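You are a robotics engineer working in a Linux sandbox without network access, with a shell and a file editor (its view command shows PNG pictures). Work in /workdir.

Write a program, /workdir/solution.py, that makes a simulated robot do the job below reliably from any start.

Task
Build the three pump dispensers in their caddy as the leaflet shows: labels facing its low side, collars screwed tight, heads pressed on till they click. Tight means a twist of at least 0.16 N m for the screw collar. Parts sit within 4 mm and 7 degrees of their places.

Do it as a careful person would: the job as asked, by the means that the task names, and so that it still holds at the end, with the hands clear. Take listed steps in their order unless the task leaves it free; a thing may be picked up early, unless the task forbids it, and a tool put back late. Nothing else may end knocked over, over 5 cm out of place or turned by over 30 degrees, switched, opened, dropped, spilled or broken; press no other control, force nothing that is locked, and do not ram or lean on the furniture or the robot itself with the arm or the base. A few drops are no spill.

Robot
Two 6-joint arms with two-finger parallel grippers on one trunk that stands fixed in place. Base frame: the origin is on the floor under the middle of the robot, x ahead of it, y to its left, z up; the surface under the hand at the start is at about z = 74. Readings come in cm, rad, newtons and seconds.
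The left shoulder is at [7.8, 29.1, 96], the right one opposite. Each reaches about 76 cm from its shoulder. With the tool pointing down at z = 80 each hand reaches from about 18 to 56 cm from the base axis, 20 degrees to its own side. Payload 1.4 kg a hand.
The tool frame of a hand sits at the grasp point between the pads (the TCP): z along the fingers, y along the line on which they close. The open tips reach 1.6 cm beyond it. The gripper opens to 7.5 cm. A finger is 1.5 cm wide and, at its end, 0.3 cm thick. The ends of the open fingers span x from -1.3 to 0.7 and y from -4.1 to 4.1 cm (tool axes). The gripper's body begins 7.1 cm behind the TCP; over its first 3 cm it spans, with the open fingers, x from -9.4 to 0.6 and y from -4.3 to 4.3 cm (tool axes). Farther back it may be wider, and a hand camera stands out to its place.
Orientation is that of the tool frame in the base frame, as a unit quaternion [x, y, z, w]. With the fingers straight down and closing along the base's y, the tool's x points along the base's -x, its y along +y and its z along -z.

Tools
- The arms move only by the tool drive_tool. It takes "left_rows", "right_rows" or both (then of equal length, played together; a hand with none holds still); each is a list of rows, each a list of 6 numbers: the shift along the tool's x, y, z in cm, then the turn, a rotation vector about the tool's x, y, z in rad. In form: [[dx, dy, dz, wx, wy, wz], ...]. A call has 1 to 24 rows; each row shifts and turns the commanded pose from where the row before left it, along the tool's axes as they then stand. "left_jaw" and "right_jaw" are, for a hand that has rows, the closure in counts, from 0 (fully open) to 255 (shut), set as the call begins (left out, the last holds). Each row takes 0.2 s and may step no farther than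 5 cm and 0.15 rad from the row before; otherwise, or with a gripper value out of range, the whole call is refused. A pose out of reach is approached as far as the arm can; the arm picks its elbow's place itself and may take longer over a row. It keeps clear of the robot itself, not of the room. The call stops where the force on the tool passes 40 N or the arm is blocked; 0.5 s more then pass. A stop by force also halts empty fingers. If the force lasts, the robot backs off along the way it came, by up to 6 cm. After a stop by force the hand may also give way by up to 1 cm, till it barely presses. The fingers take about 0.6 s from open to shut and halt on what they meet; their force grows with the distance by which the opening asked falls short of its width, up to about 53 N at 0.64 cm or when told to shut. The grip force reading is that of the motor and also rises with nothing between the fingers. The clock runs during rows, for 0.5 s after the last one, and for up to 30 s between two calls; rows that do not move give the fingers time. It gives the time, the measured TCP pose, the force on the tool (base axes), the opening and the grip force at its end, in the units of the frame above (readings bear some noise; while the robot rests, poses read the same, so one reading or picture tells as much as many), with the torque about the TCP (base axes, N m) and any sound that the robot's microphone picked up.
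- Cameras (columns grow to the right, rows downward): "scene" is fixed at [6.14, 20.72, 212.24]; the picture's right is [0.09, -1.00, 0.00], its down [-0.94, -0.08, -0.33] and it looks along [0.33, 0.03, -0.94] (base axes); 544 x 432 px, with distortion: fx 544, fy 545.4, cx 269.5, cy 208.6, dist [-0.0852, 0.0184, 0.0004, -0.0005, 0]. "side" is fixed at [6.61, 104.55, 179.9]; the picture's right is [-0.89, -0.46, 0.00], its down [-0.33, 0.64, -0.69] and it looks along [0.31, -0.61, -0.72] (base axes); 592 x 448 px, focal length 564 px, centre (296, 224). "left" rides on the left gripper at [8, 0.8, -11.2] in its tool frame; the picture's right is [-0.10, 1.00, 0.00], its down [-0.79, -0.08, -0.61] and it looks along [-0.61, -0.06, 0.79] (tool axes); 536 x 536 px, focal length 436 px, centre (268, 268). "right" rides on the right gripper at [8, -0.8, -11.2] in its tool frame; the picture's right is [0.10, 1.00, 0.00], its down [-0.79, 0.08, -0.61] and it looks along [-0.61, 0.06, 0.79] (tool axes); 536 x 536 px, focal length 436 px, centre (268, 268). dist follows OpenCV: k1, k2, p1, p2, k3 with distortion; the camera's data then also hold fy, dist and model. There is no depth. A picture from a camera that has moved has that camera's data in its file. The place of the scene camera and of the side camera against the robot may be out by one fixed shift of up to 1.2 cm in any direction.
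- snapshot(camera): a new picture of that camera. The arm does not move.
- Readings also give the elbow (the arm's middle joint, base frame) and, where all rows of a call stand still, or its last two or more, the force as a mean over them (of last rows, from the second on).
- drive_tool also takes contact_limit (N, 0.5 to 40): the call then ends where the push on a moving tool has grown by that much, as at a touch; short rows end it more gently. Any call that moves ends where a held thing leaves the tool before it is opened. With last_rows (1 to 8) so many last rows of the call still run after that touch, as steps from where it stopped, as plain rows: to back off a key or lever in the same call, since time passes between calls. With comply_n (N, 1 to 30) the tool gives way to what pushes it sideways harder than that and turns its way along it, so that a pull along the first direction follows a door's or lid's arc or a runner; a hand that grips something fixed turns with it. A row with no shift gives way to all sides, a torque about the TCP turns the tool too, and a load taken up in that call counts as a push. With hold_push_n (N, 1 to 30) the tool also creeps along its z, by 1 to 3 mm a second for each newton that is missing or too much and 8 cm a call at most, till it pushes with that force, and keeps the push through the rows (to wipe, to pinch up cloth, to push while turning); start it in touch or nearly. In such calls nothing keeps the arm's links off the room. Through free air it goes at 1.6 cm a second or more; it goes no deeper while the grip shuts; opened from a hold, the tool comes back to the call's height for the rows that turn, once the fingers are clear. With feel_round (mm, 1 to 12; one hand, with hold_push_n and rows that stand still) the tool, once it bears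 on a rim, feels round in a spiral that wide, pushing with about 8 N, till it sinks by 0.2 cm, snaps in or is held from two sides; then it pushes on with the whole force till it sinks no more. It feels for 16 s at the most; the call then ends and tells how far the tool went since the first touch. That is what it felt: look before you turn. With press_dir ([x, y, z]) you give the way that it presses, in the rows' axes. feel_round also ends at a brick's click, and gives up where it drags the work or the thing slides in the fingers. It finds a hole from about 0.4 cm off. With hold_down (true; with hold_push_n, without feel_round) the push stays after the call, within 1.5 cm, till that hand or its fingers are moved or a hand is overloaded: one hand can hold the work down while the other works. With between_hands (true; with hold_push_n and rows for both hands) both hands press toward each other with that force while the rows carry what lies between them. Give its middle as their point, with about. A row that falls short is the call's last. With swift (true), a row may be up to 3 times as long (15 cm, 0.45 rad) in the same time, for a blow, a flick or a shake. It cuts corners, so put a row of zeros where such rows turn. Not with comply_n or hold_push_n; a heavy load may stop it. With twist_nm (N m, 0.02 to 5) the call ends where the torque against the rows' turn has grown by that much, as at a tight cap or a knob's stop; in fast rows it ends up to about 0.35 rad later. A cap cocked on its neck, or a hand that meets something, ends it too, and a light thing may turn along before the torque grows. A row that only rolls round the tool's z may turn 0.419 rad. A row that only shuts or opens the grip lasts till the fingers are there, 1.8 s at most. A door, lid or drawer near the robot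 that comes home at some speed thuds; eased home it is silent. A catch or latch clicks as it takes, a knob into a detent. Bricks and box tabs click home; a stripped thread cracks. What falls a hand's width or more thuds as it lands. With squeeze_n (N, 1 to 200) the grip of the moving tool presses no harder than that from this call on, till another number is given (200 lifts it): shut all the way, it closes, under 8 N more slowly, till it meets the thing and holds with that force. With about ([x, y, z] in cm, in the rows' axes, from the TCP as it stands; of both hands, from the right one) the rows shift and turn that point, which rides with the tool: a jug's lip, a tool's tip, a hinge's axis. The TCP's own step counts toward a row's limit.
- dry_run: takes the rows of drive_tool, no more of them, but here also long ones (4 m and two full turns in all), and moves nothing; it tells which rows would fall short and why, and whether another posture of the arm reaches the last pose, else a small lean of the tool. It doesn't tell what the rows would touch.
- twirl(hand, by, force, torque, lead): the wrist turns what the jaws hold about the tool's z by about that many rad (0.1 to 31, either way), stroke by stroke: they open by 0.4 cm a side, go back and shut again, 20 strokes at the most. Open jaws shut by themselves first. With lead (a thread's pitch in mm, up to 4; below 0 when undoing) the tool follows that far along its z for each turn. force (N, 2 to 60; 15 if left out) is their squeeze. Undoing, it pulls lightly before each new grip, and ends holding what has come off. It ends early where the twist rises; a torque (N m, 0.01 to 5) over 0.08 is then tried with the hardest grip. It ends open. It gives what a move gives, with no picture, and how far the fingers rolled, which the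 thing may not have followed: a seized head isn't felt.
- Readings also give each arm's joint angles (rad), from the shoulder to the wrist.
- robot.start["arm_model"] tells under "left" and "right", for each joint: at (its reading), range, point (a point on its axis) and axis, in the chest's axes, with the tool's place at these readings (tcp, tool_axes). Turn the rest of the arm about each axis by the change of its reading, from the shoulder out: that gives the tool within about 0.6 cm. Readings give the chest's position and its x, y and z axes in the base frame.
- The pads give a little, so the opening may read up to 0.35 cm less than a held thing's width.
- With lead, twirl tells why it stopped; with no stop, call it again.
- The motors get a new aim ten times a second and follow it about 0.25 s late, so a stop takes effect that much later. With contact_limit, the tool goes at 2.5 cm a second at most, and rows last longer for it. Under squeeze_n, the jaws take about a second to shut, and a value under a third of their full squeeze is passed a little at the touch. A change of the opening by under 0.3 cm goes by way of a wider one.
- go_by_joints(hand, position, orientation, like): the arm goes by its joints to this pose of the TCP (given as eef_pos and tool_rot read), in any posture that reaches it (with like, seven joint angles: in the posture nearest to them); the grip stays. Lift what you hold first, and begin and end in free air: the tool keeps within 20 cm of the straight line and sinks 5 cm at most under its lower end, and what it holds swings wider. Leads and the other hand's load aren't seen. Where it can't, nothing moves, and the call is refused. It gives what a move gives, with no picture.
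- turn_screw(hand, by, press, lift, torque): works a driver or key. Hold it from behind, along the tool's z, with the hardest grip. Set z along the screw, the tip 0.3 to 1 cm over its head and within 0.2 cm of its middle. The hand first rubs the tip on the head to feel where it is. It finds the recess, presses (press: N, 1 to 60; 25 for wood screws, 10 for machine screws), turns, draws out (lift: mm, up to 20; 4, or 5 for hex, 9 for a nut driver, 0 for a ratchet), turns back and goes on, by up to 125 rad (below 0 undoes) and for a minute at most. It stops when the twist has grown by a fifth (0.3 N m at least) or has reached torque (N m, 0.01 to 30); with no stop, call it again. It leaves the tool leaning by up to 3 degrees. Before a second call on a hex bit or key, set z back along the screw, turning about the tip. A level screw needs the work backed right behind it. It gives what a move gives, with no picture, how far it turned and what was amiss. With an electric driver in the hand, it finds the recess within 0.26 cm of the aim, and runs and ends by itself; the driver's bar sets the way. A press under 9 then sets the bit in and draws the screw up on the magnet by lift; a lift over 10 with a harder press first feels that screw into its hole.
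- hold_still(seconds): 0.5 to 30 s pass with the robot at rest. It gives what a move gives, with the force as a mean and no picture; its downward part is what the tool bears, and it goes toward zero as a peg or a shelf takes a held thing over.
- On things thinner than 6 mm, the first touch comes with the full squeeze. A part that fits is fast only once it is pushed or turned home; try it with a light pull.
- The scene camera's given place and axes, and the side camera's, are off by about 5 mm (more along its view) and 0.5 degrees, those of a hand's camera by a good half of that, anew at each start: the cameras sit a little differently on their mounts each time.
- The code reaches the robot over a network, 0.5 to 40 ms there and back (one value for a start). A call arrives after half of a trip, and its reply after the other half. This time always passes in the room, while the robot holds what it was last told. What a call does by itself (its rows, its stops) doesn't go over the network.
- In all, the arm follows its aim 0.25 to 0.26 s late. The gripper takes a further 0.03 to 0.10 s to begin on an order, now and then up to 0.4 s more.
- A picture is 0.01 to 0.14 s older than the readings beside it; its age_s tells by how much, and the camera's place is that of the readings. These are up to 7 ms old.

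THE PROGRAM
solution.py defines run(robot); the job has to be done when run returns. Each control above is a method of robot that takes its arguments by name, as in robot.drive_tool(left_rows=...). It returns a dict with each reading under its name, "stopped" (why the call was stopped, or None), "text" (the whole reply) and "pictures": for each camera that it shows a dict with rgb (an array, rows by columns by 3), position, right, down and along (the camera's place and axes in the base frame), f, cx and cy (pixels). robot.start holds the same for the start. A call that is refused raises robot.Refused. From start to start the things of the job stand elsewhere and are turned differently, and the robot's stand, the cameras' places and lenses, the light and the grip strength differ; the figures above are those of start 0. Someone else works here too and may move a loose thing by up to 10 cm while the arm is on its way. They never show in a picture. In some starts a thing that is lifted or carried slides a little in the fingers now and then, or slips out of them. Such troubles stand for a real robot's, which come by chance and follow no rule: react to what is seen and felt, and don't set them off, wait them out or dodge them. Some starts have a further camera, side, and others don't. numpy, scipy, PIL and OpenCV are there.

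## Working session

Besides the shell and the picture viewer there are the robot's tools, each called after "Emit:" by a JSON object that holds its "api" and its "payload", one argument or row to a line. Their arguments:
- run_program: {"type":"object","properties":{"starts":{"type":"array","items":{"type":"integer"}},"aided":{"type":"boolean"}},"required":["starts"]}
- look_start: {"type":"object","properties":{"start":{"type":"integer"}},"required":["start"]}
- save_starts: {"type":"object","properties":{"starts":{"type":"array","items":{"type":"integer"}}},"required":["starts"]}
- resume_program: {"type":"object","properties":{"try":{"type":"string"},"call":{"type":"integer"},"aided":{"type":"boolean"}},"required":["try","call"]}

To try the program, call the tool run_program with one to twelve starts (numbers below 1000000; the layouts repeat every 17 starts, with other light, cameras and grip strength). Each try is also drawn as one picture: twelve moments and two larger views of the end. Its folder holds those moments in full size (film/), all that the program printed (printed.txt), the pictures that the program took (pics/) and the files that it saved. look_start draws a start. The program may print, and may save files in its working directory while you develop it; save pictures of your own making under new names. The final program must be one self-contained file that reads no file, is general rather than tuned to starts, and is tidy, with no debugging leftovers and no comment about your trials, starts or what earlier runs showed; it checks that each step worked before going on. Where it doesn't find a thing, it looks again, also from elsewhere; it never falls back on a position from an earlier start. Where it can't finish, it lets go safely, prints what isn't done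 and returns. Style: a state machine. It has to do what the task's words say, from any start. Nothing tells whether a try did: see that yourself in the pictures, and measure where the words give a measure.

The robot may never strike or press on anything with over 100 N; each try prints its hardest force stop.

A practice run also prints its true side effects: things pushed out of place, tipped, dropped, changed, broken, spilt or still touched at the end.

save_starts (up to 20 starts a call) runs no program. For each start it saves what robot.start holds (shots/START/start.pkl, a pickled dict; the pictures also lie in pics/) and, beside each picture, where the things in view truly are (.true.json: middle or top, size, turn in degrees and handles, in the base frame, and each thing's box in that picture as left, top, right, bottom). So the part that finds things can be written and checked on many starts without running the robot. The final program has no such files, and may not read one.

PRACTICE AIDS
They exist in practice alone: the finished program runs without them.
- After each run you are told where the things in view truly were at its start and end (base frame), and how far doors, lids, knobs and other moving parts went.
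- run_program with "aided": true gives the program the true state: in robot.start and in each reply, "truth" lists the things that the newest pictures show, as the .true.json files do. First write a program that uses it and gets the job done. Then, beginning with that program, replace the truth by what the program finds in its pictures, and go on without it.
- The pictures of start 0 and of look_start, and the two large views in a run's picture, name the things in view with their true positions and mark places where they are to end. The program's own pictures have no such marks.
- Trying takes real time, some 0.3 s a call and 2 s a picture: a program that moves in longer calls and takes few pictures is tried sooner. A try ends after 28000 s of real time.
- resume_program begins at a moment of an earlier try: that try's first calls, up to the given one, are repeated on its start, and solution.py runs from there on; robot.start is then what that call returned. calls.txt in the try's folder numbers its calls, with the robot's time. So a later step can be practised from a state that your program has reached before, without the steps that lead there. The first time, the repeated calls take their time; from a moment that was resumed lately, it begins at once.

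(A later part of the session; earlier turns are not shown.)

```bash
cd /workdir; for s in 1 3 5 9 10 12; do sed "s/^/$s /" runs/016_start$s/trials.txt; done | tr -d "'(),[]" | sort -k3,3 -k4,4 -k2,2 -k6,6n | awk '{printf "%s\n",$0}'; grep -h "TEXT\|PRINT" runs/016_start*/log.txt | cut -c1-200
```

```text
1 collar P 0.4 2.0 8 0.13 -0.01 touch 0.02 0.25 0.08 finger 4.54 -0.07 -0.03 part 2.67 -0.15 0.0 tilt 0
12 collar P 0.4 2.0 14 -0.14 0.83 touch -0.11 -0.04 0.09 finger 4.62 0.38 -0.72 part 3.53 0.87 5.4 tilt 0
1 collar P 0.4 2.0 20 0.13 0.4 touch -0.01 0.1 0.11 finger 4.42 0.11 -0.38 part 2.69 0.46 0.0 tilt 0
1 collar P 0.4 2.0 26 -0.11 0.85 touch -0.15 -0.2 -0.05 finger 4.52 -0.13 -0.62 part 2.85 -0.61 0.0 tilt 0
10 collar P 0.4 2.0 26 -0.43 -0.23 touch 0.21 0.18 -0.18 finger 4.93 0.19 -0.25 part 3.91 0.49 0.0 tilt 0
10 collar P 0.4 5.0 26 -0.34 0.7 touch 0.08 0.24 -0.02 finger 3.95 0.5 -0.79 part 3.91 1.31 5.2 tilt 7
12 collar P 0.4 2.0 26 -0.03 0.06 touch -0.12 -0.1 -0.02 finger 4.58 -0.3 -0.62 part 2.84 -0.46 0.0 tilt 0
5 collar P 0.4 2.0 26 0.18 -0.98 touch -0.05 -0.03 0.09 finger 3.97 -0.15 -0.55 part 2.71 -0.86 0.0 tilt 0
1 collar P 0.4 5.0 50 -0.02 1.0 touch 0.31 0.25 -0.01 finger 3.53 -0.09 -0.23 part 3.1 0.75 0.0 tilt 0
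1 collar P 0.4 5.0 50 -0.29 -0.77 touch -0.2 0.04 0.34 finger 3.33 -0.69 -0.63 part 2.44 -1.4 0.0 tilt 0
10 collar P 0.4 2.0 50 0.08 -0.76 touch 0.18 0.07 0.03 finger 4.36 0.23 -0.36 part 0.98 -0.04 0.0 tilt 0
12 collar P 0.4 2.0 50 0.57 0.45 touch -0.06 0.06 0.01 finger 4.64 -0.38 -0.53 part 0.28 -0.03 0.0 tilt 0
12 collar P 0.4 5.0 50 -0.29 -0.5 touch 0.13 -0.02 -0.06 finger 4.62 -0.62 -0.32 part 3.7 -0.43 0.0 tilt 0
12 collar P 0.4 5.0 50 0.03 -1.0 touch -0.24 0.07 0.14 finger 2.42 -0.3 0.03 part -0.14 0.02 0.0 tilt 0
12 collar P 0.4 5.0 50 0.57 0.69 touch 0.09 0.16 -0.02 finger 4.01 -0.74 -0.27 part 2.8 0.13 0.0 tilt 0
3 collar P 0.4 5.0 50 -0.48 -0.59 touch 0.14 -0.27 0.07 finger 3.64 1.12 -0.36 part 3.35 1.35 0.0 tilt 0
5 collar P 0.4 2.0 50 0.76 0.17 touch 0.09 -0.04 0.01 finger 4.78 -0.03 -0.42 part -0.18 0.13 0.0 tilt 0
5 collar P 0.4 5.0 50 -0.39 -0.03 touch 0.31 -0.11 0.08 finger 3.92 0.61 -0.42 part 3.06 0.32 0.0 tilt 0
5 collar P 0.4 5.0 50 -0.77 -0.24 touch 0.19 0.22 -0.01 finger 3.69 0.52 -0.27 part 3.55 0.83 0.0 tilt 0
9 collar P 0.4 2.0 50 -0.65 0.7 touch 0.03 -0.03 -0.01 finger 4.69 0.57 -0.23 part 3.97 1.28 0.5 tilt 90
10 collar P 0.4 2.0 56 -0.8 0.55 touch -0.13 -0.1 0.2 finger 4.95 0.5 -0.67 part 4.37 0.4 0.0 tilt 0
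10 collar P 0.4 5.0 56 -0.46 -0.66 touch -1.05 0.12 1.44 finger 5.34 -0.25 -0.79 part 4.78 -0.01 0.0 tilt 0
10 collar P 0.4 5.0 62 0.78 0.28 touch -0.46 0.11 -0.21 finger 4.51 0.29 -0.26 part 2.33 -0.15 0.0 tilt 0
3 collar P 0.4 5.0 62 -0.88 0.17 touch 0.04 0.06 -0.04 finger 4.88 -0.35 -0.31 part 4.07 -0.41 0.0 tilt 0
12 head P 0.4 5.0 14 -0.23 0.31 touch -0.03 -0.22 -0.24 finger 3.59 -0.0 0.16 part 3.36 0.02 0.0 tilt 0
3 head P 0.4 2.0 14 0.18 -0.98 touch -0.18 0.08 -0.03 finger 4.53 -0.07 0.04 part 3.23 -0.26 0.0 tilt 0
9 head P 0.4 2.0 14 0.08 -0.91 touch 0.03 -0.22 0.06 finger 4.66 -0.17 -0.08 part 2.13 0.17 0.0 tilt 0
1 head P 0.4 2.0 20 -0.04 -0.64 touch 1.36 -0.83 5.45 finger 1.35 0.02 -0.17 part 0.03 0.1 0.0 tilt 84
5 head P 0.4 2.0 26 0.19 -0.01 touch -0.13 -0.05 0.16 finger 4.26 0.27 -0.01 part 3.31 0.39 0.0 tilt 0
9 head P 0.4 2.0 26 0.42 -0.38 touch -0.02 -0.03 0.15 finger 4.16 0.33 -0.04 part 3.88 0.3 0.0 tilt 0
1 head P 0.4 5.0 50 -0.25 -0.81 touch -0.68 0.12 0.19 finger 5.33 2.33 -2.17 part 3.15 -1.0 -0.2 tilt 83
12 head P 0.4 5.0 50 0.63 -0.27 touch 0.16 -0.15 0.19 finger 3.53 0.55 -1.07 part -0.36 0.17 0.0 tilt 0
3 head P 0.4 5.0 50 -0.61 -0.07 touch 0.04 0.0 -0.1 finger 4.46 0.95 -1.05 part -0.2 0.01 0.0 tilt 0
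3 head P 0.4 5.0 50 0.69 -0.41 touch 0.05 0.03 -0.02 finger 4.98 0.08 -0.5 part 1.47 -0.12 -0.2 tilt 84
3 head P 0.4 5.0 50 0.76 -0.4 touch 0.01 -0.03 0.03 finger 5.14 0.61 -0.64 part 1.6 2.01 -0.2 tilt 83
9 head P 0.4 2.0 50 -0.67 0.48 touch 0.15 0.01 0.02 finger 5.92 -0.78 -2.25 part 3.28 3.26 -0.2 tilt 83
9 head P 0.4 2.0 50 0.74 -0.45 touch -0.09 -0.26 0.13 finger 4.69 0.03 -0.77 part 0.22 -0.04 0.0 tilt 0
1 head P 0.4 2.0 56 0.79 -0.28 touch -0.03 -0.11 0.04 finger 4.84 0.18 -0.13 part 1.5 -0.1 -0.2 tilt 83
3 head P 0.4 5.0 62 -0.7 -0.44 touch 0.2 0.06 -0.03 finger 4.77 -0.79 -1.69 part -0.2 -0.3 0.0 tilt 0
5 head P 0.4 5.0 62 0.65 -0.76 touch 0.11 0.11 -0.08 finger 3.27 -0.65 0.12 part 2.78 -0.99 0.0 tilt 0
9 head P 0.4 2.0 62 -0.84 -0.13 touch 0.18 0.1 -0.06 finger 5.01 -1.61 -2.11 part 1.04 -0.45 -0.2 tilt 83
9 head P 0.4 2.0 62 0.64 -0.77 touch -0.31 0.43 0.01 finger 4.75 0.18 0.17 part 2.5 -0.17 0.0 tilt 0
3 seal P 0.4 2.0 26 -0.42 0.86 touch 0.0 0.06 0.03 finger 6.04 0.31 -1.23 part 2.1 0.16 0.4 tilt 69
10 seal P 0.4 2.0 50 0.57 0.45 touch -0.05 0.24 -0.42 finger 4.81 0.41 -0.82 part 0.29 -0.06 0.0 tilt 0
10 seal P 0.4 5.0 50 -0.6 0.61 touch 0.19 0.27 -0.37 finger 4.75 1.22 -1.07 part 3.03 -1.21 0.0 tilt 0
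5 seal P 0.4 5.0 50 -0.28 -0.5 touch -0.12 0.33 -0.28 finger 5.16 0.06 -0.69 part 1.19 0.16 0.4 tilt 69
9 seal P 0.4 5.0 56 -0.53 -0.59 touch 0.25 -0.1 -0.29 finger 3.56 -0.96 -0.98 part 1.15 -0.6 0.4 tilt 69
12 collar W 0 5.0 16 -0.28 -0.07 touch 0.98 -0.09 -1.6 finger 3.85 -0.48 0.06 part 5.97 -0.74 0.0 tilt 0
10 collar W 0 5.0 24 -0.1 -0.18 touch -0.58 0.12 -1.37 finger 4.69 0.11 0.08 part 4.59 0.07 0.0 tilt 0
10 collar W 0 5.0 24 -0.13 -0.09 touch -0.5 -0.72 -1.4 finger 3.41 0.23 -0.1 part 3.22 0.16 0.0 tilt 0
3 collar W 0 5.0 28 -0.34 -0.06 touch 0.03 -0.44 -0.58 finger 4.88 -0.03 -0.03 part 4.94 0.17 0.0 tilt 0
5 collar W 0 5.0 28 -0.19 -0.23 touch 0.07 -0.94 -1.32 finger 2.59 -0.27 0.05 part 3.26 -0.3 0.0 tilt 0
1 collar W 0 2.0 48 -0.11 -0.48 touch -0.04 0.3 -0.38 finger 4.42 -0.04 -0.38 part 4.74 -0.09 0.0 tilt 0
1 collar W 0 2.0 48 -0.69 0.23 touch 0.12 0.32 -0.15 finger 4.92 -0.62 -0.01 part 5.11 -0.52 0.0 tilt 0
12 collar W 0 2.0 48 -0.25 -0.51 touch -0.22 -0.29 -0.28 finger 4.67 0.04 0.04 part 4.48 0.16 0.0 tilt 0
3 collar W 0 2.0 48 -0.69 -0.27 touch 0.04 -0.02 -0.05 finger 4.42 0.01 -0.07 part 4.44 0.17 0.0 tilt 0
9 collar W 0 2.0 48 -0.31 -0.28 touch 0.03 -0.19 -0.42 finger 4.5 0.06 0.02 part 4.47 0.28 0.0 tilt 0
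12 collar W 0 5.0 52 -0.59 -0.46 touch 0.0 -0.24 -0.24 finger 4.79 -0.45 0.08 part 5.13 -0.99 0.0 tilt 0
5 collar W 0 2.0 52 -0.74 -0.23 touch 0.37 -0.05 0.08 finger 4.0 0.39 -0.08 part 4.62 0.93 0.0 tilt 0
9 collar W 0 2.0 52 -0.75 -0.2 touch 0.09 0.08 -0.08 finger 4.44 -0.64 -0.02 part 4.57 -0.84 0.0 tilt 0
10 collar W 0 2.0 56 -0.78 -0.24 touch 0.09 0.17 -0.18 finger 4.51 -0.22 0.08 part 4.68 -0.25 0.0 tilt 0
12 collar W 0 5.0 56 -0.83 0.05 touch 0.1 -0.3 -0.11 finger 4.98 0.12 -0.05 part 5.73 -0.08 0.0 tilt 0
1 head W 0 5.0 28 -0.13 -0.14 touch 0.15 -0.46 -1.14 finger 2.06 -0.52 0.05 part 3.06 0.22 0.0 tilt 0
3 head W 0 5.0 48 -0.27 -0.33 touch -0.16 -0.52 -0.77 finger 4.96 0.13 -0.11 part 4.77 -0.13 0.0 tilt 0
5 head W 0 5.0 48 -0.06 -0.34 touch -0.17 0.25 -1.01 finger 5.18 0.36 0.13 part 4.87 -0.43 0.0 tilt 0
5 head W 0 2.0 52 -0.26 -0.54 touch -0.15 -0.25 -0.25 finger 4.64 0.15 -0.02 part 4.45 0.09 0.0 tilt 0
3 head W 0 5.0 60 -0.61 -0.53 touch -0.3 0.1 -0.12 finger 4.9 -0.26 0.09 part 4.62 -0.28 0.0 tilt 0
9 seal W 0 5.0 16 -0.15 -0.06 touch 0.01 -0.3 -0.46 finger 1.88 -0.02 0.32 part 1.4 -0.31 0.0 tilt 69
9 seal W 0 5.0 20 -0.25 -0.19 touch 0.06 -0.17 -0.56 finger 5.31 0.07 0.03 part 5.43 -0.58 0.0 tilt 0
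5 collar W 0.75 5.0 24 -0.38 -0.56 touch 0.06 0.18 -0.15 finger 6.22 0.4 -0.99 part 3.61 2.21 0.0 tilt 0
1 collar W 0.75 5.0 28 0.16 -0.78 touch -0.7 0.99 -1.32 finger 1.27 0.1 -0.15 part 1.42 1.26 0.0 tilt 0
10 collar W 0.75 2.0 28 0.06 -0.79 touch -0.27 0.23 -0.39 finger 4.44 0.13 -0.49 part 3.52 1.18 0.0 tilt 0
12 collar W 0.75 2.0 28 -0.41 0.61 touch 0.13 0.14 -0.19 finger 4.76 0.15 -0.36 part 5.03 0.95 0.0 tilt 0
12 collar W 0.75 2.0 28 0.12 -0.73 touch -0.52 0.16 -0.62 finger 4.91 -0.47 0.04 part 2.32 0.95 0.0 tilt 0
1 collar W 0.75 5.0 52 0.19 -0.9 touch -0.72 -0.11 -0.43 finger 4.65 0.18 -0.09 part 4.76 0.31 0.0 tilt 0
12 collar W 0.75 5.0 56 -0.83 0.23 touch 0.14 0.02 -0.01 finger 4.61 -0.27 -0.08 part 5.41 -0.43 0.0 tilt 0
3 collar W 0.75 5.0 56 -0.82 0.32 touch -0.1 0.21 -0.13 finger 4.54 -0.16 -0.07 part 4.82 -0.16 0.0 tilt 0
5 head W 0.75 5.0 20 0.04 -0.65 touch -0.91 1.01 -1.06 finger 5.3 0.12 -0.07 part 3.78 1.93 0.0 tilt 0
3 head W 0.75 5.0 24 -0.36 0.57 touch 0.85 -0.41 -1.24 finger 3.11 -0.28 0.03 part 2.21 1.47 0.0 tilt 0
3 head W 0.75 2.0 48 -0.13 -0.88 touch -0.12 0.0 -0.04 finger 4.86 0.18 0.12 part 4.74 0.09 0.0 tilt 0
5 head W 0.75 5.0 48 -0.22 -0.82 touch 0.24 0.09 -0.18 finger 3.65 0.42 -0.07 part 4.76 1.62 0.0 tilt 0
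9 head W 0.75 5.0 48 -0.54 -0.7 touch 0.04 0.24 -0.2 finger 4.33 -0.26 0.07 part 4.61 -0.27 0.0 tilt 0
10 head W 0.75 2.0 52 -0.79 0.22 touch 0.09 -0.11 -0.23 finger 4.33 0.01 0.01 part 5.26 -0.31 0.0 tilt 0
10 head W 0.75 5.0 52 0.41 -0.75 touch -0.01 0.13 0.42 finger 1.94 0.28 -0.06 part 0.65 -1.01 0.0 tilt 0
1 head W 0.75 5.0 60 -0.66 0.64 touch -0.27 -0.33 -0.0 finger 5.05 0.35 0.03 part 5.51 0.2 0.0 tilt 0
1 seal W 0.75 5.0 12 -0.19 -0.73 touch -0.03 0.28 -0.65 finger 4.33 0.44 0.06 part 0.0 0.0 0.0 tilt 0
12 seal W 0.75 2.0 24 -0.4 0.56 touch 0.1 0.01 -0.25 finger 5.13 -0.19 -0.15 part 2.17 1.06 0.0 tilt 0
3 seal W 0.75 2.0 28 -0.36 0.63 touch 0.06 0.22 -0.06 finger 4.91 -0.17 -0.38 part 3.01 1.89 0.0 tilt 0
10 seal W 0.75 2.0 48 0.19 -0.81 touch -0.12 -0.08 -0.28 finger 5.19 0.4 0.52 part 3.32 -0.86 0.0 tilt 180
9 seal W 0.75 2.0 48 0.14 -0.89 touch -0.01 -0.02 -0.21 finger 4.94 -0.01 -0.21 part 1.15 -0.79 0.0 tilt 0
9 seal W 0.75 2.0 56 -0.78 0.01 touch 0.11 0.0 -0.23 finger 4.67 -0.38 0.1 part 5.61 -0.55 0.0 tilt 0
[231 650s] PRINT Not done: green bottle, brown bottle, blue bottle, seal of the green bottle, seal of the brown bottle, seal of the blue bottle, pump of the green bottle, pump of the brown bottle, pum
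[149 535s] PRINT head of the green bottle: a pose is out of reach of the left arm
[151 543s] PRINT head of the green bottle: a pose is out of reach of the left arm
[195 743s] TEXT None ['heard: thud']
[196 746s] TEXT None ['heard: thud']
[234 857s] PRINT Not done: green bottle, brown bottle, blue bottle, seal of the green bottle, seal of the brown bottle, seal of the blue bottle, pump of the green bottle, pump of the brown bottle, pum
[225 719s] TEXT None ['heard: thud, thud, thud, thud']
[233 734s] PRINT Not done: green bottle, brown bottle, blue bottle, seal of the green bottle, seal of the brown bottle, seal of the blue bottle, pump of the green bottle, pump of the brown bottle, pum
[178 519s] TEXT stopped in row 5 (right hand): the force on the tool passed its limit at 40 N (the readings are from after the stop); the commanded pose is now the measured one ['stopped in row 5 (rig
[237 659s] PRINT Not done: green bottle, brown bottle, blue bottle, seal of the green bottle, seal of the brown bottle, seal of the blue bottle, pump of the green bottle, pump of the brown bottle, pum
[78 266s] TEXT stopped in row 7 (left hand): the arm was blocked (hand on something outside); the commanded pose is now the measured one ['stopped in row 7 (left hand): the arm was blocked (hand on so
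[79 271s] TEXT stopped in row 15 (left hand): the arm was blocked (hand on something outside); the commanded pose is now the measured one ['stopped in row 15 (left hand): the arm was blocked (hand on 
[236 740s] PRINT Not done: green bottle, brown bottle, blue bottle, seal of the green bottle, seal of the brown bottle, seal of the blue bottle, pump of the green bottle, pump of the brown bottle, pum
[232 669s] PRINT Not done: green bottle, brown bottle, blue bottle, seal of the green bottle, seal of the brown bottle, seal of the blue bottle, pump of the green bottle, pump of the brown bottle, pum
```

```bash
cd /workdir && ls && wc -l src/*.py && cat mk.sh && cat src/p7*.py
```

```text
dev
mk.sh
pics
runs
shots
solution.py
src
start0
tmp
   186 src/p1_geometry.py
   126 src/p2_shapes.py
   198 src/p3_vision.py
   239 src/p4_belief.py
   492 src/p5_world.py
   318 src/p6_motion.py
   278 src/p7_plans.py
   601 src/p8_task.py
  2438 total
#!/bin/bash
# usage: mk.sh [extra files]  -> development build
cd /workdir; cat src/p*.py dev/hooks.py "$@" > solution.py; python -m py_compile solution.py && rm -rf __pycache__


# ------------------------------------------------------------------------------------- plans

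class Part(NamedTuple):
    """How a kind of part is held and fitted. Heights are along its own axis."""
    floor: float    # the fingertips stay above this height
    width: float    # width between the fingers
    squeeze: float
    seat: float     # height of its place above the bottom of the bottle
    entry: float    # height above its place at which it may first touch
    snug: float     # height above its place from which it has hardly any play


PARTS = {
    **{colour: Part(10.55, 2.42, 45, 0., 3.2, 0.) for colour in COLOURS},
    'seal': Part(.68, 2.42, 40, 11.4, .85, .85),
    'pump': Part(.45, 1.49, 45, 12.65, 11.2, 3.2),
    'collar': Part(.5, 3.18, 35, 11.6, 5.05, 1.45),
    'head': Part(.45, 2.4, 45, 15.4, 1.3, 1.3),
}
HEADINGS, TILTS = np.meshgrid(np.radians(np.arange(0, 360, 10)), np.radians(np.arange(-180, 180, 5)),
                              indexing='ij')
WIDE, NARROW, HOVER = 2.4, 1.6, 2.5
REST = np.array([-2.1, -.05, 1.4, 1.3, 1.57, 0])


class Place(NamedTuple):
    """Where a part is to be put: a pose on the caddy or a bottle, or on the table (no anchor)."""
    anchor: Thing
    local: np.ndarray
    entry: float

    @property
    def T(self):
        return self.anchor.T @ self.local if self.anchor else self.local


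class Plan(NamedTuple):
    """One carry or drag of a part. grip is the pose of the tool in the frame of the part."""
    cost: float
    arm: Arm = None
    part: Thing = None
    grip: np.ndarray = None
    place: Place = None


def cheapest(plans):
    return min([Plan(math.inf), *plans], key=lambda plan: plan.cost)


def grips(kind, headings, tilts):
    """Poses of the tool in the frame of a part."""
    R = tool_axes(headings, tilts)
    tip = .55 * abs(np.cos(tilts)) + .56 * abs(np.sin(tilts))
    height = np.where(abs(tilts) < 2.2, PARTS[kind].floor + tip, SHAPES[kind].height - .45 - tip)
    return pose(R, np.multiply.outer(height, UP) - R @ PAD)


def raised(T, height):
    return shift(height * UP) @ T


def withdrawn(T):
    """The pose from which the hand comes to a grip, and to which it leaves."""
    return raised(T, 1.5) @ shift((0, 0, -4))


def lift_of(part):
    """The rise that frees a part from where it rests."""
    return PARTS[part.kind].entry + 1.3 if isinstance(part.parent, Thing) else HOVER


def awkwardness(room, poses, opening, allowed=True):
    """Cost of each column of tool poses: infinite if one of them is out of reach or not free."""
    hand = hand_balls(opening)
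    hand[:, 3] -= ramp(hand[:, 2], -4, -1)
    cost = np.where(allowed & (poses[0][..., 2, 2] < .2), 0., np.inf)
    for T in poses:
        rows = np.isfinite(cost)
        q = room.tool.joints_for(T[rows])
        gaps = room.clearance(q, hand)
        cramped = ramp(np.minimum(q - LOWEST, HIGHEST - q), .35, 0)
        here = (cramped ** 2).sum(1) + 3 * ramp(q[:, 2], .9, .3) ** 2 + ramp(gaps, 2.5, .8) ** 2
        cost[rows] = np.where((gaps > .8) & within_limits(q, .06), np.maximum(cost[rows], here), np.inf)
    return cost


def grip_costs(arm, part, T, lift, spare, ignore, allowed=True):
    """Cost of each heading and tilt for a part at T, with room to come, go and lift it."""
    T = T @ grips(part.kind, HEADINGS, TILTS)
    slant, beside = abs(T[..., 2, 1]), abs(np.sin(HEADINGS)) if part.kind == 'head' else 1.
    cost = awkwardness(Room(arm, ignore, False), [T, withdrawn(T), raised(T, lift)],
                       PARTS[part.kind].width + spare, allowed & (slant < .5) & (beside > .6))
    return cost + 3 * slant + (1 - beside) / 2


def pick_costs(arm, part):
    """Cost of each grip on a part where it is. One that is in a hand keeps the grip it has."""
    if not isinstance(part.parent, Tool):
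        misgiving = part.failures * arm.random.uniform(1, 3, HEADINGS.shape)
        return grip_costs(arm, part, part.T, lift_of(part), WIDE, []) + misgiving
    likeness = np.einsum('htij,ji->ht', tool_axes(HEADINGS, TILTS), part.local()[:3, :3])
    return np.where((likeness == likeness.max()) & (part.parent is arm.tool), 0., np.inf)


def place_costs(arm, part, place, allowed=True):
    """Cost of each grip for putting a part in a place."""
    cost = grip_costs(arm, part, place.T, place.entry + HOVER, NARROW, [part], allowed)
    return cost + 3 * (TILTS - .1) ** 2 if place.anchor else cost


def best_carry(arm, part, picks, place, places):
    """The cheapest grip that serves at the start and at the place, in any turn that looks alike."""
    count = len(HEADINGS)
    turns = [0] if part.kind == 'head' else [0, count // 2] if part.kind in COLOURS else range(count)
    costs = np.array([picks + np.roll(places, -k, 0) for k in turns])
    k, *grip = np.unravel_index(costs.argmin(), costs.shape)
    return Plan(costs.min(), arm, part, grips(part.kind, HEADINGS[tuple(grip)], TILTS[tuple(grip)]),
                place._replace(local=place.local @ standing((0, 0, 0), HEADINGS[turns[k], 0])))


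def table_spots(world, step, border):
    """A grid of points on the table, up to a border round all places where something has stood."""
    known = np.array(world.footprints + [(35, -10), (35, 40), (45, 10)] * (border > 0))
    x, y = grid(np.arange(-20, 90, step), np.arange(-100, 110, step))
    planes = ConvexHull(known).equations
    spots = np.c_[x, y, 0 * x + TABLE][(np.c_[x, y, 0 * x + 1] @ planes.T).max(1) < border]
    return spots[np.min([norm(spots - base_of(sign), axis=1) for sign in SIDES.values()], 0) < 84]


def room_round(world, points, ignore):
    """Distance from points to the nearest thing."""
    return np.min([piece.distance(apply(inverse(thing.T), points))
                   for thing in [*world.things, world.trunk] if thing.located and thing is not ignore
                   for piece in thing.shape.blocks], 0)


def relay_places(world, part, goal):
    """Poses on free spots of the table where a part can wait for a better grip."""
    spots, shape = table_spots(world, 2., 0), part.shape
    free = room_round(world, spots + 1.5 * UP, part) - shape.radius
    reach = np.array([norm((spots - base_of(sign))[:, :2], axis=1) for sign in SIDES.values()])
    detour = norm(spots - part.p, axis=1) + norm(spots - goal.T[:3, 3], axis=1)
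    merit = np.minimum(free, 9) - abs(reach - 38).min(0) / 4 - detour / 25 - 1e3 * (free < 2.5)
    chosen = []
    for shared in (0, 1) * 3:
        k = (merit - shared * reach.max(0) / 2).argmax()
        chosen += [spots[k]] * bool(merit[k] > -500)
        merit = merit - 1e3 * (norm(spots - spots[k], axis=1) < 9)
    lying = part.kind == 'pump' or part.T[2, 2] < -.5
    falls = [fall for fall in shape.falls if fall[2, 2] > -.5] if lying else [EYE]
    yaws = np.arange(0, 2 * math.pi if lying or shape.period else .1, math.pi / 6)
    return [Place(None, shape.resting(spot, yaw, fall), .5)
            for spot in chosen for fall in falls for yaw in yaws]


def plan_relay(arms, part, picks, goal, places):
    """Puts a part down so that it can be fitted from there, or else so that it leans less."""
    plans = []
    for place in relay_places(arms[0].world, part, goal):
        carry = cheapest(best_carry(arm, part, picks[arm], place,
                                    place_costs(arm, part, place, np.isfinite(picks[arm]).any(0)))
                         for arm in arms if np.isfinite(picks[arm]).any())
        if carry.arm:
            onward = cheapest(
                best_carry(arm, part, grip_costs(arm, part, place.T, HOVER, WIDE, [part],
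                                                 np.isfinite(places[arm]).any(0)), goal, places[arm])
                for arm in arms if np.isfinite(places[arm]).any()).cost
            if place.T[2, 2] > part.T[2, 2] + .3 or isinstance(part.parent, Tool):
                onward = min(onward, 20)
            plans.append(carry._replace(cost=carry.cost + onward + 3))
    return cheapest(plans)


def drag_poses(part):
    """Poses in which the flank of the shut fingers lies on a part's top edge, and where each pulls.

    The fingers reach over the part and bear on its far edge, so that it can't tip.
    """
    top = apply(part.T, part.shape.middle * (1, 0, 1))
    top[2] = apply(part.T, part.shape.points)[:, 2].max()
    R = tool_axes(*grid(HEADINGS[:, 0], np.radians(np.arange(8, 70, 4)), np.arange(-2., 2.1, .2)))
    lower = np.c_[np.ones(len(R)), -np.sign(R[:, 2, 1]), np.ones(len(R))]
    normals = (R @ (lower * (0, .985, .17))[..., None])[..., 0]
    ways = normals * (1, 1, 0) / norm(normals[:, :2], axis=1)[:, None]
    edge = top - ways * PARTS[part.kind].width / 2
    usable = (normals[:, 2] < -.3) & (normals[:, 2] > -.97) & ((ways * R[..., 2]).sum(1) < 0)
    usable &= abs((ways * R[..., 0]).sum(1)) < .7
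    return pose(R, edge - (R @ (lower * FLANK)[..., None])[..., 0])[usable], ways[usable]


def plan_drag(arm, part):
    """Draws a part that no hand can grip along the table to where one can."""
    room, (starts, ways), plans = Room(arm, [part], False), drag_poses(part), []
    costs = awkwardness(room, [starts, raised(starts, 2), withdrawn(starts)], 0)
    for way, length in itertools.product(turn(2, np.arange(0, 6.2, .3))[..., 0], (5, 8, 12)):
        suits, move = np.isfinite(costs) & (ways @ way > .93), length * way
        track = part.middle + np.linspace(.3, 1.1, 8)[:, None] * move
        if not suits.any() or room_round(arm.world, track, part).min() < part.shape.radius + .8:
            continue
        place, start = Place(None, shift(move) @ part.T, 0.), starts[suits]
        onward = min(grip_costs(a, part, place.T, HOVER, WIDE, [part]).min() for a in (arm, arm.other))
        total = costs[suits] + 15 * (1 - ways[suits] @ way) + awkwardness(
            room, [shift(share * move) @ start for share in (1, .66, .33)], 0)
        plans.append(Plan(total.min() + onward + length / 8, arm, part,
                          inverse(part.T) @ start[total.argmin()], place))
    return cheapest(plans)


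class Strokes(NamedTuple):
    """The tilt of the hand that screws a collar, and the headings between which it can turn."""
    cost: float
    arm: Arm
    tilt: float
    first: float
    last: float


def plan_strokes(arm, collar):
    """The longest free sweep of a hand round a collar, clockwise from its first heading."""
    T = standing(collar.p) @ grips('collar', HEADINGS, TILTS)
    costs = awkwardness(Room(arm, [collar], False), [T, raised(T, -.6)], PARTS['collar'].width + NARROW,
                        abs(TILTS) < 1.3)
    leaves = np.isfinite(awkwardness(Room(arm, [collar], False), [withdrawn(T)],
                                     PARTS['collar'].width + NARROW, np.isfinite(costs)))
    best, total, step = Strokes(math.inf, arm, 0., 0., 0.), np.where(leaves, costs, np.inf), HEADINGS[1, 0]
    for count in range(1, 16):
        total = total + np.roll(np.where(leaves, costs, np.inf), count, 0)
        here = total / (count + 1) + 3 * (TILTS - .2) ** 2 + 4 / (count * step)
        k = np.unravel_index(here.argmin(), here.shape)
        if here[k] < best.cost:
            best = Strokes(here[k], arm, TILTS[k], HEADINGS[k], HEADINGS[k] - count * step)
    return best


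def viewpoints(arm, room, target, distance, near):
    """Free postures from which the arm's camera shows a point, with their costs."""
    tool, camera = arm.tool, arm.world.cameras[arm.side].local()
    outward = math.atan2(*(target - base_of(tool.sign))[1::-1])
    turns, tilts, ranges = grid(np.arange(-1.8, 1.9, .3), np.arange(-.7, 1.2, .2),
                                distance * np.array([1, 1.25, 1.6, 2.1]))
    R = tool_axes(outward + turns, tilts)
    rays = R @ camera[:3, :3] @ [0, -.24, .97]
    eyes = target - ranges[:, None] * rays
    q = tool.joints_for(pose(R, eyes - R @ camera[:3, 3]))
    cost = (ranges / distance + 2 * ramp(rays[:, 2], -.75, -.2)
            + norm((q - tool.q if near is None else 4 * (q - near)) * LEVERS, axis=1) / 150)
    free = room.clearance(q, arm.balls()) > min(3 + 2 * tool.doubt(), FAR - .1)
    free &= (rays[:, 2] < -.15) & within_limits(q, .12)
    return q[free], rays[free], cost[free]


def best_view(arm, points, distance, thing=None, near=None):
    """Cost and posture of the arm's best view of some points, unlike earlier views of that thing.

    The other arm is taken to make way, unless it holds the thing.
    """
    world, best, target = arm.world, (np.inf, None), points.mean(0)
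    holder = [arm.other.tool] if thing and thing is arm.other.load else []
    bodies = [body for body in world.bodies(world.cameras[arm.side])
              if body.root() in holder or not isinstance(body.root(), Tool)]
    postures, rays, costs = viewpoints(arm, Room(arm, (), bool(holder)), target, distance, near)
    costs = costs + 2 * bool(arm.load)
    for eye in thing.viewpoints if thing else ():
        costs = costs + 2 * ramp(rays @ (target - eye) / norm(target - eye), .8, 1)
    if thing and thing.ambiguous:
        costs = costs + ramp(rays[:, 2], -.85, -.97)
    for k in np.argsort(costs)[:60]:
        if costs[k] > best[0]:
            break
        view = arm.view_from(postures[k])
        scenery = Scenery(view, bodies, holder, world.belief.x)
        best = min(best, (costs[k] + 5 * scenery.hides(points, None, thing).mean(), postures[k]),
                   key=lambda offer: offer[0])
    return best
```

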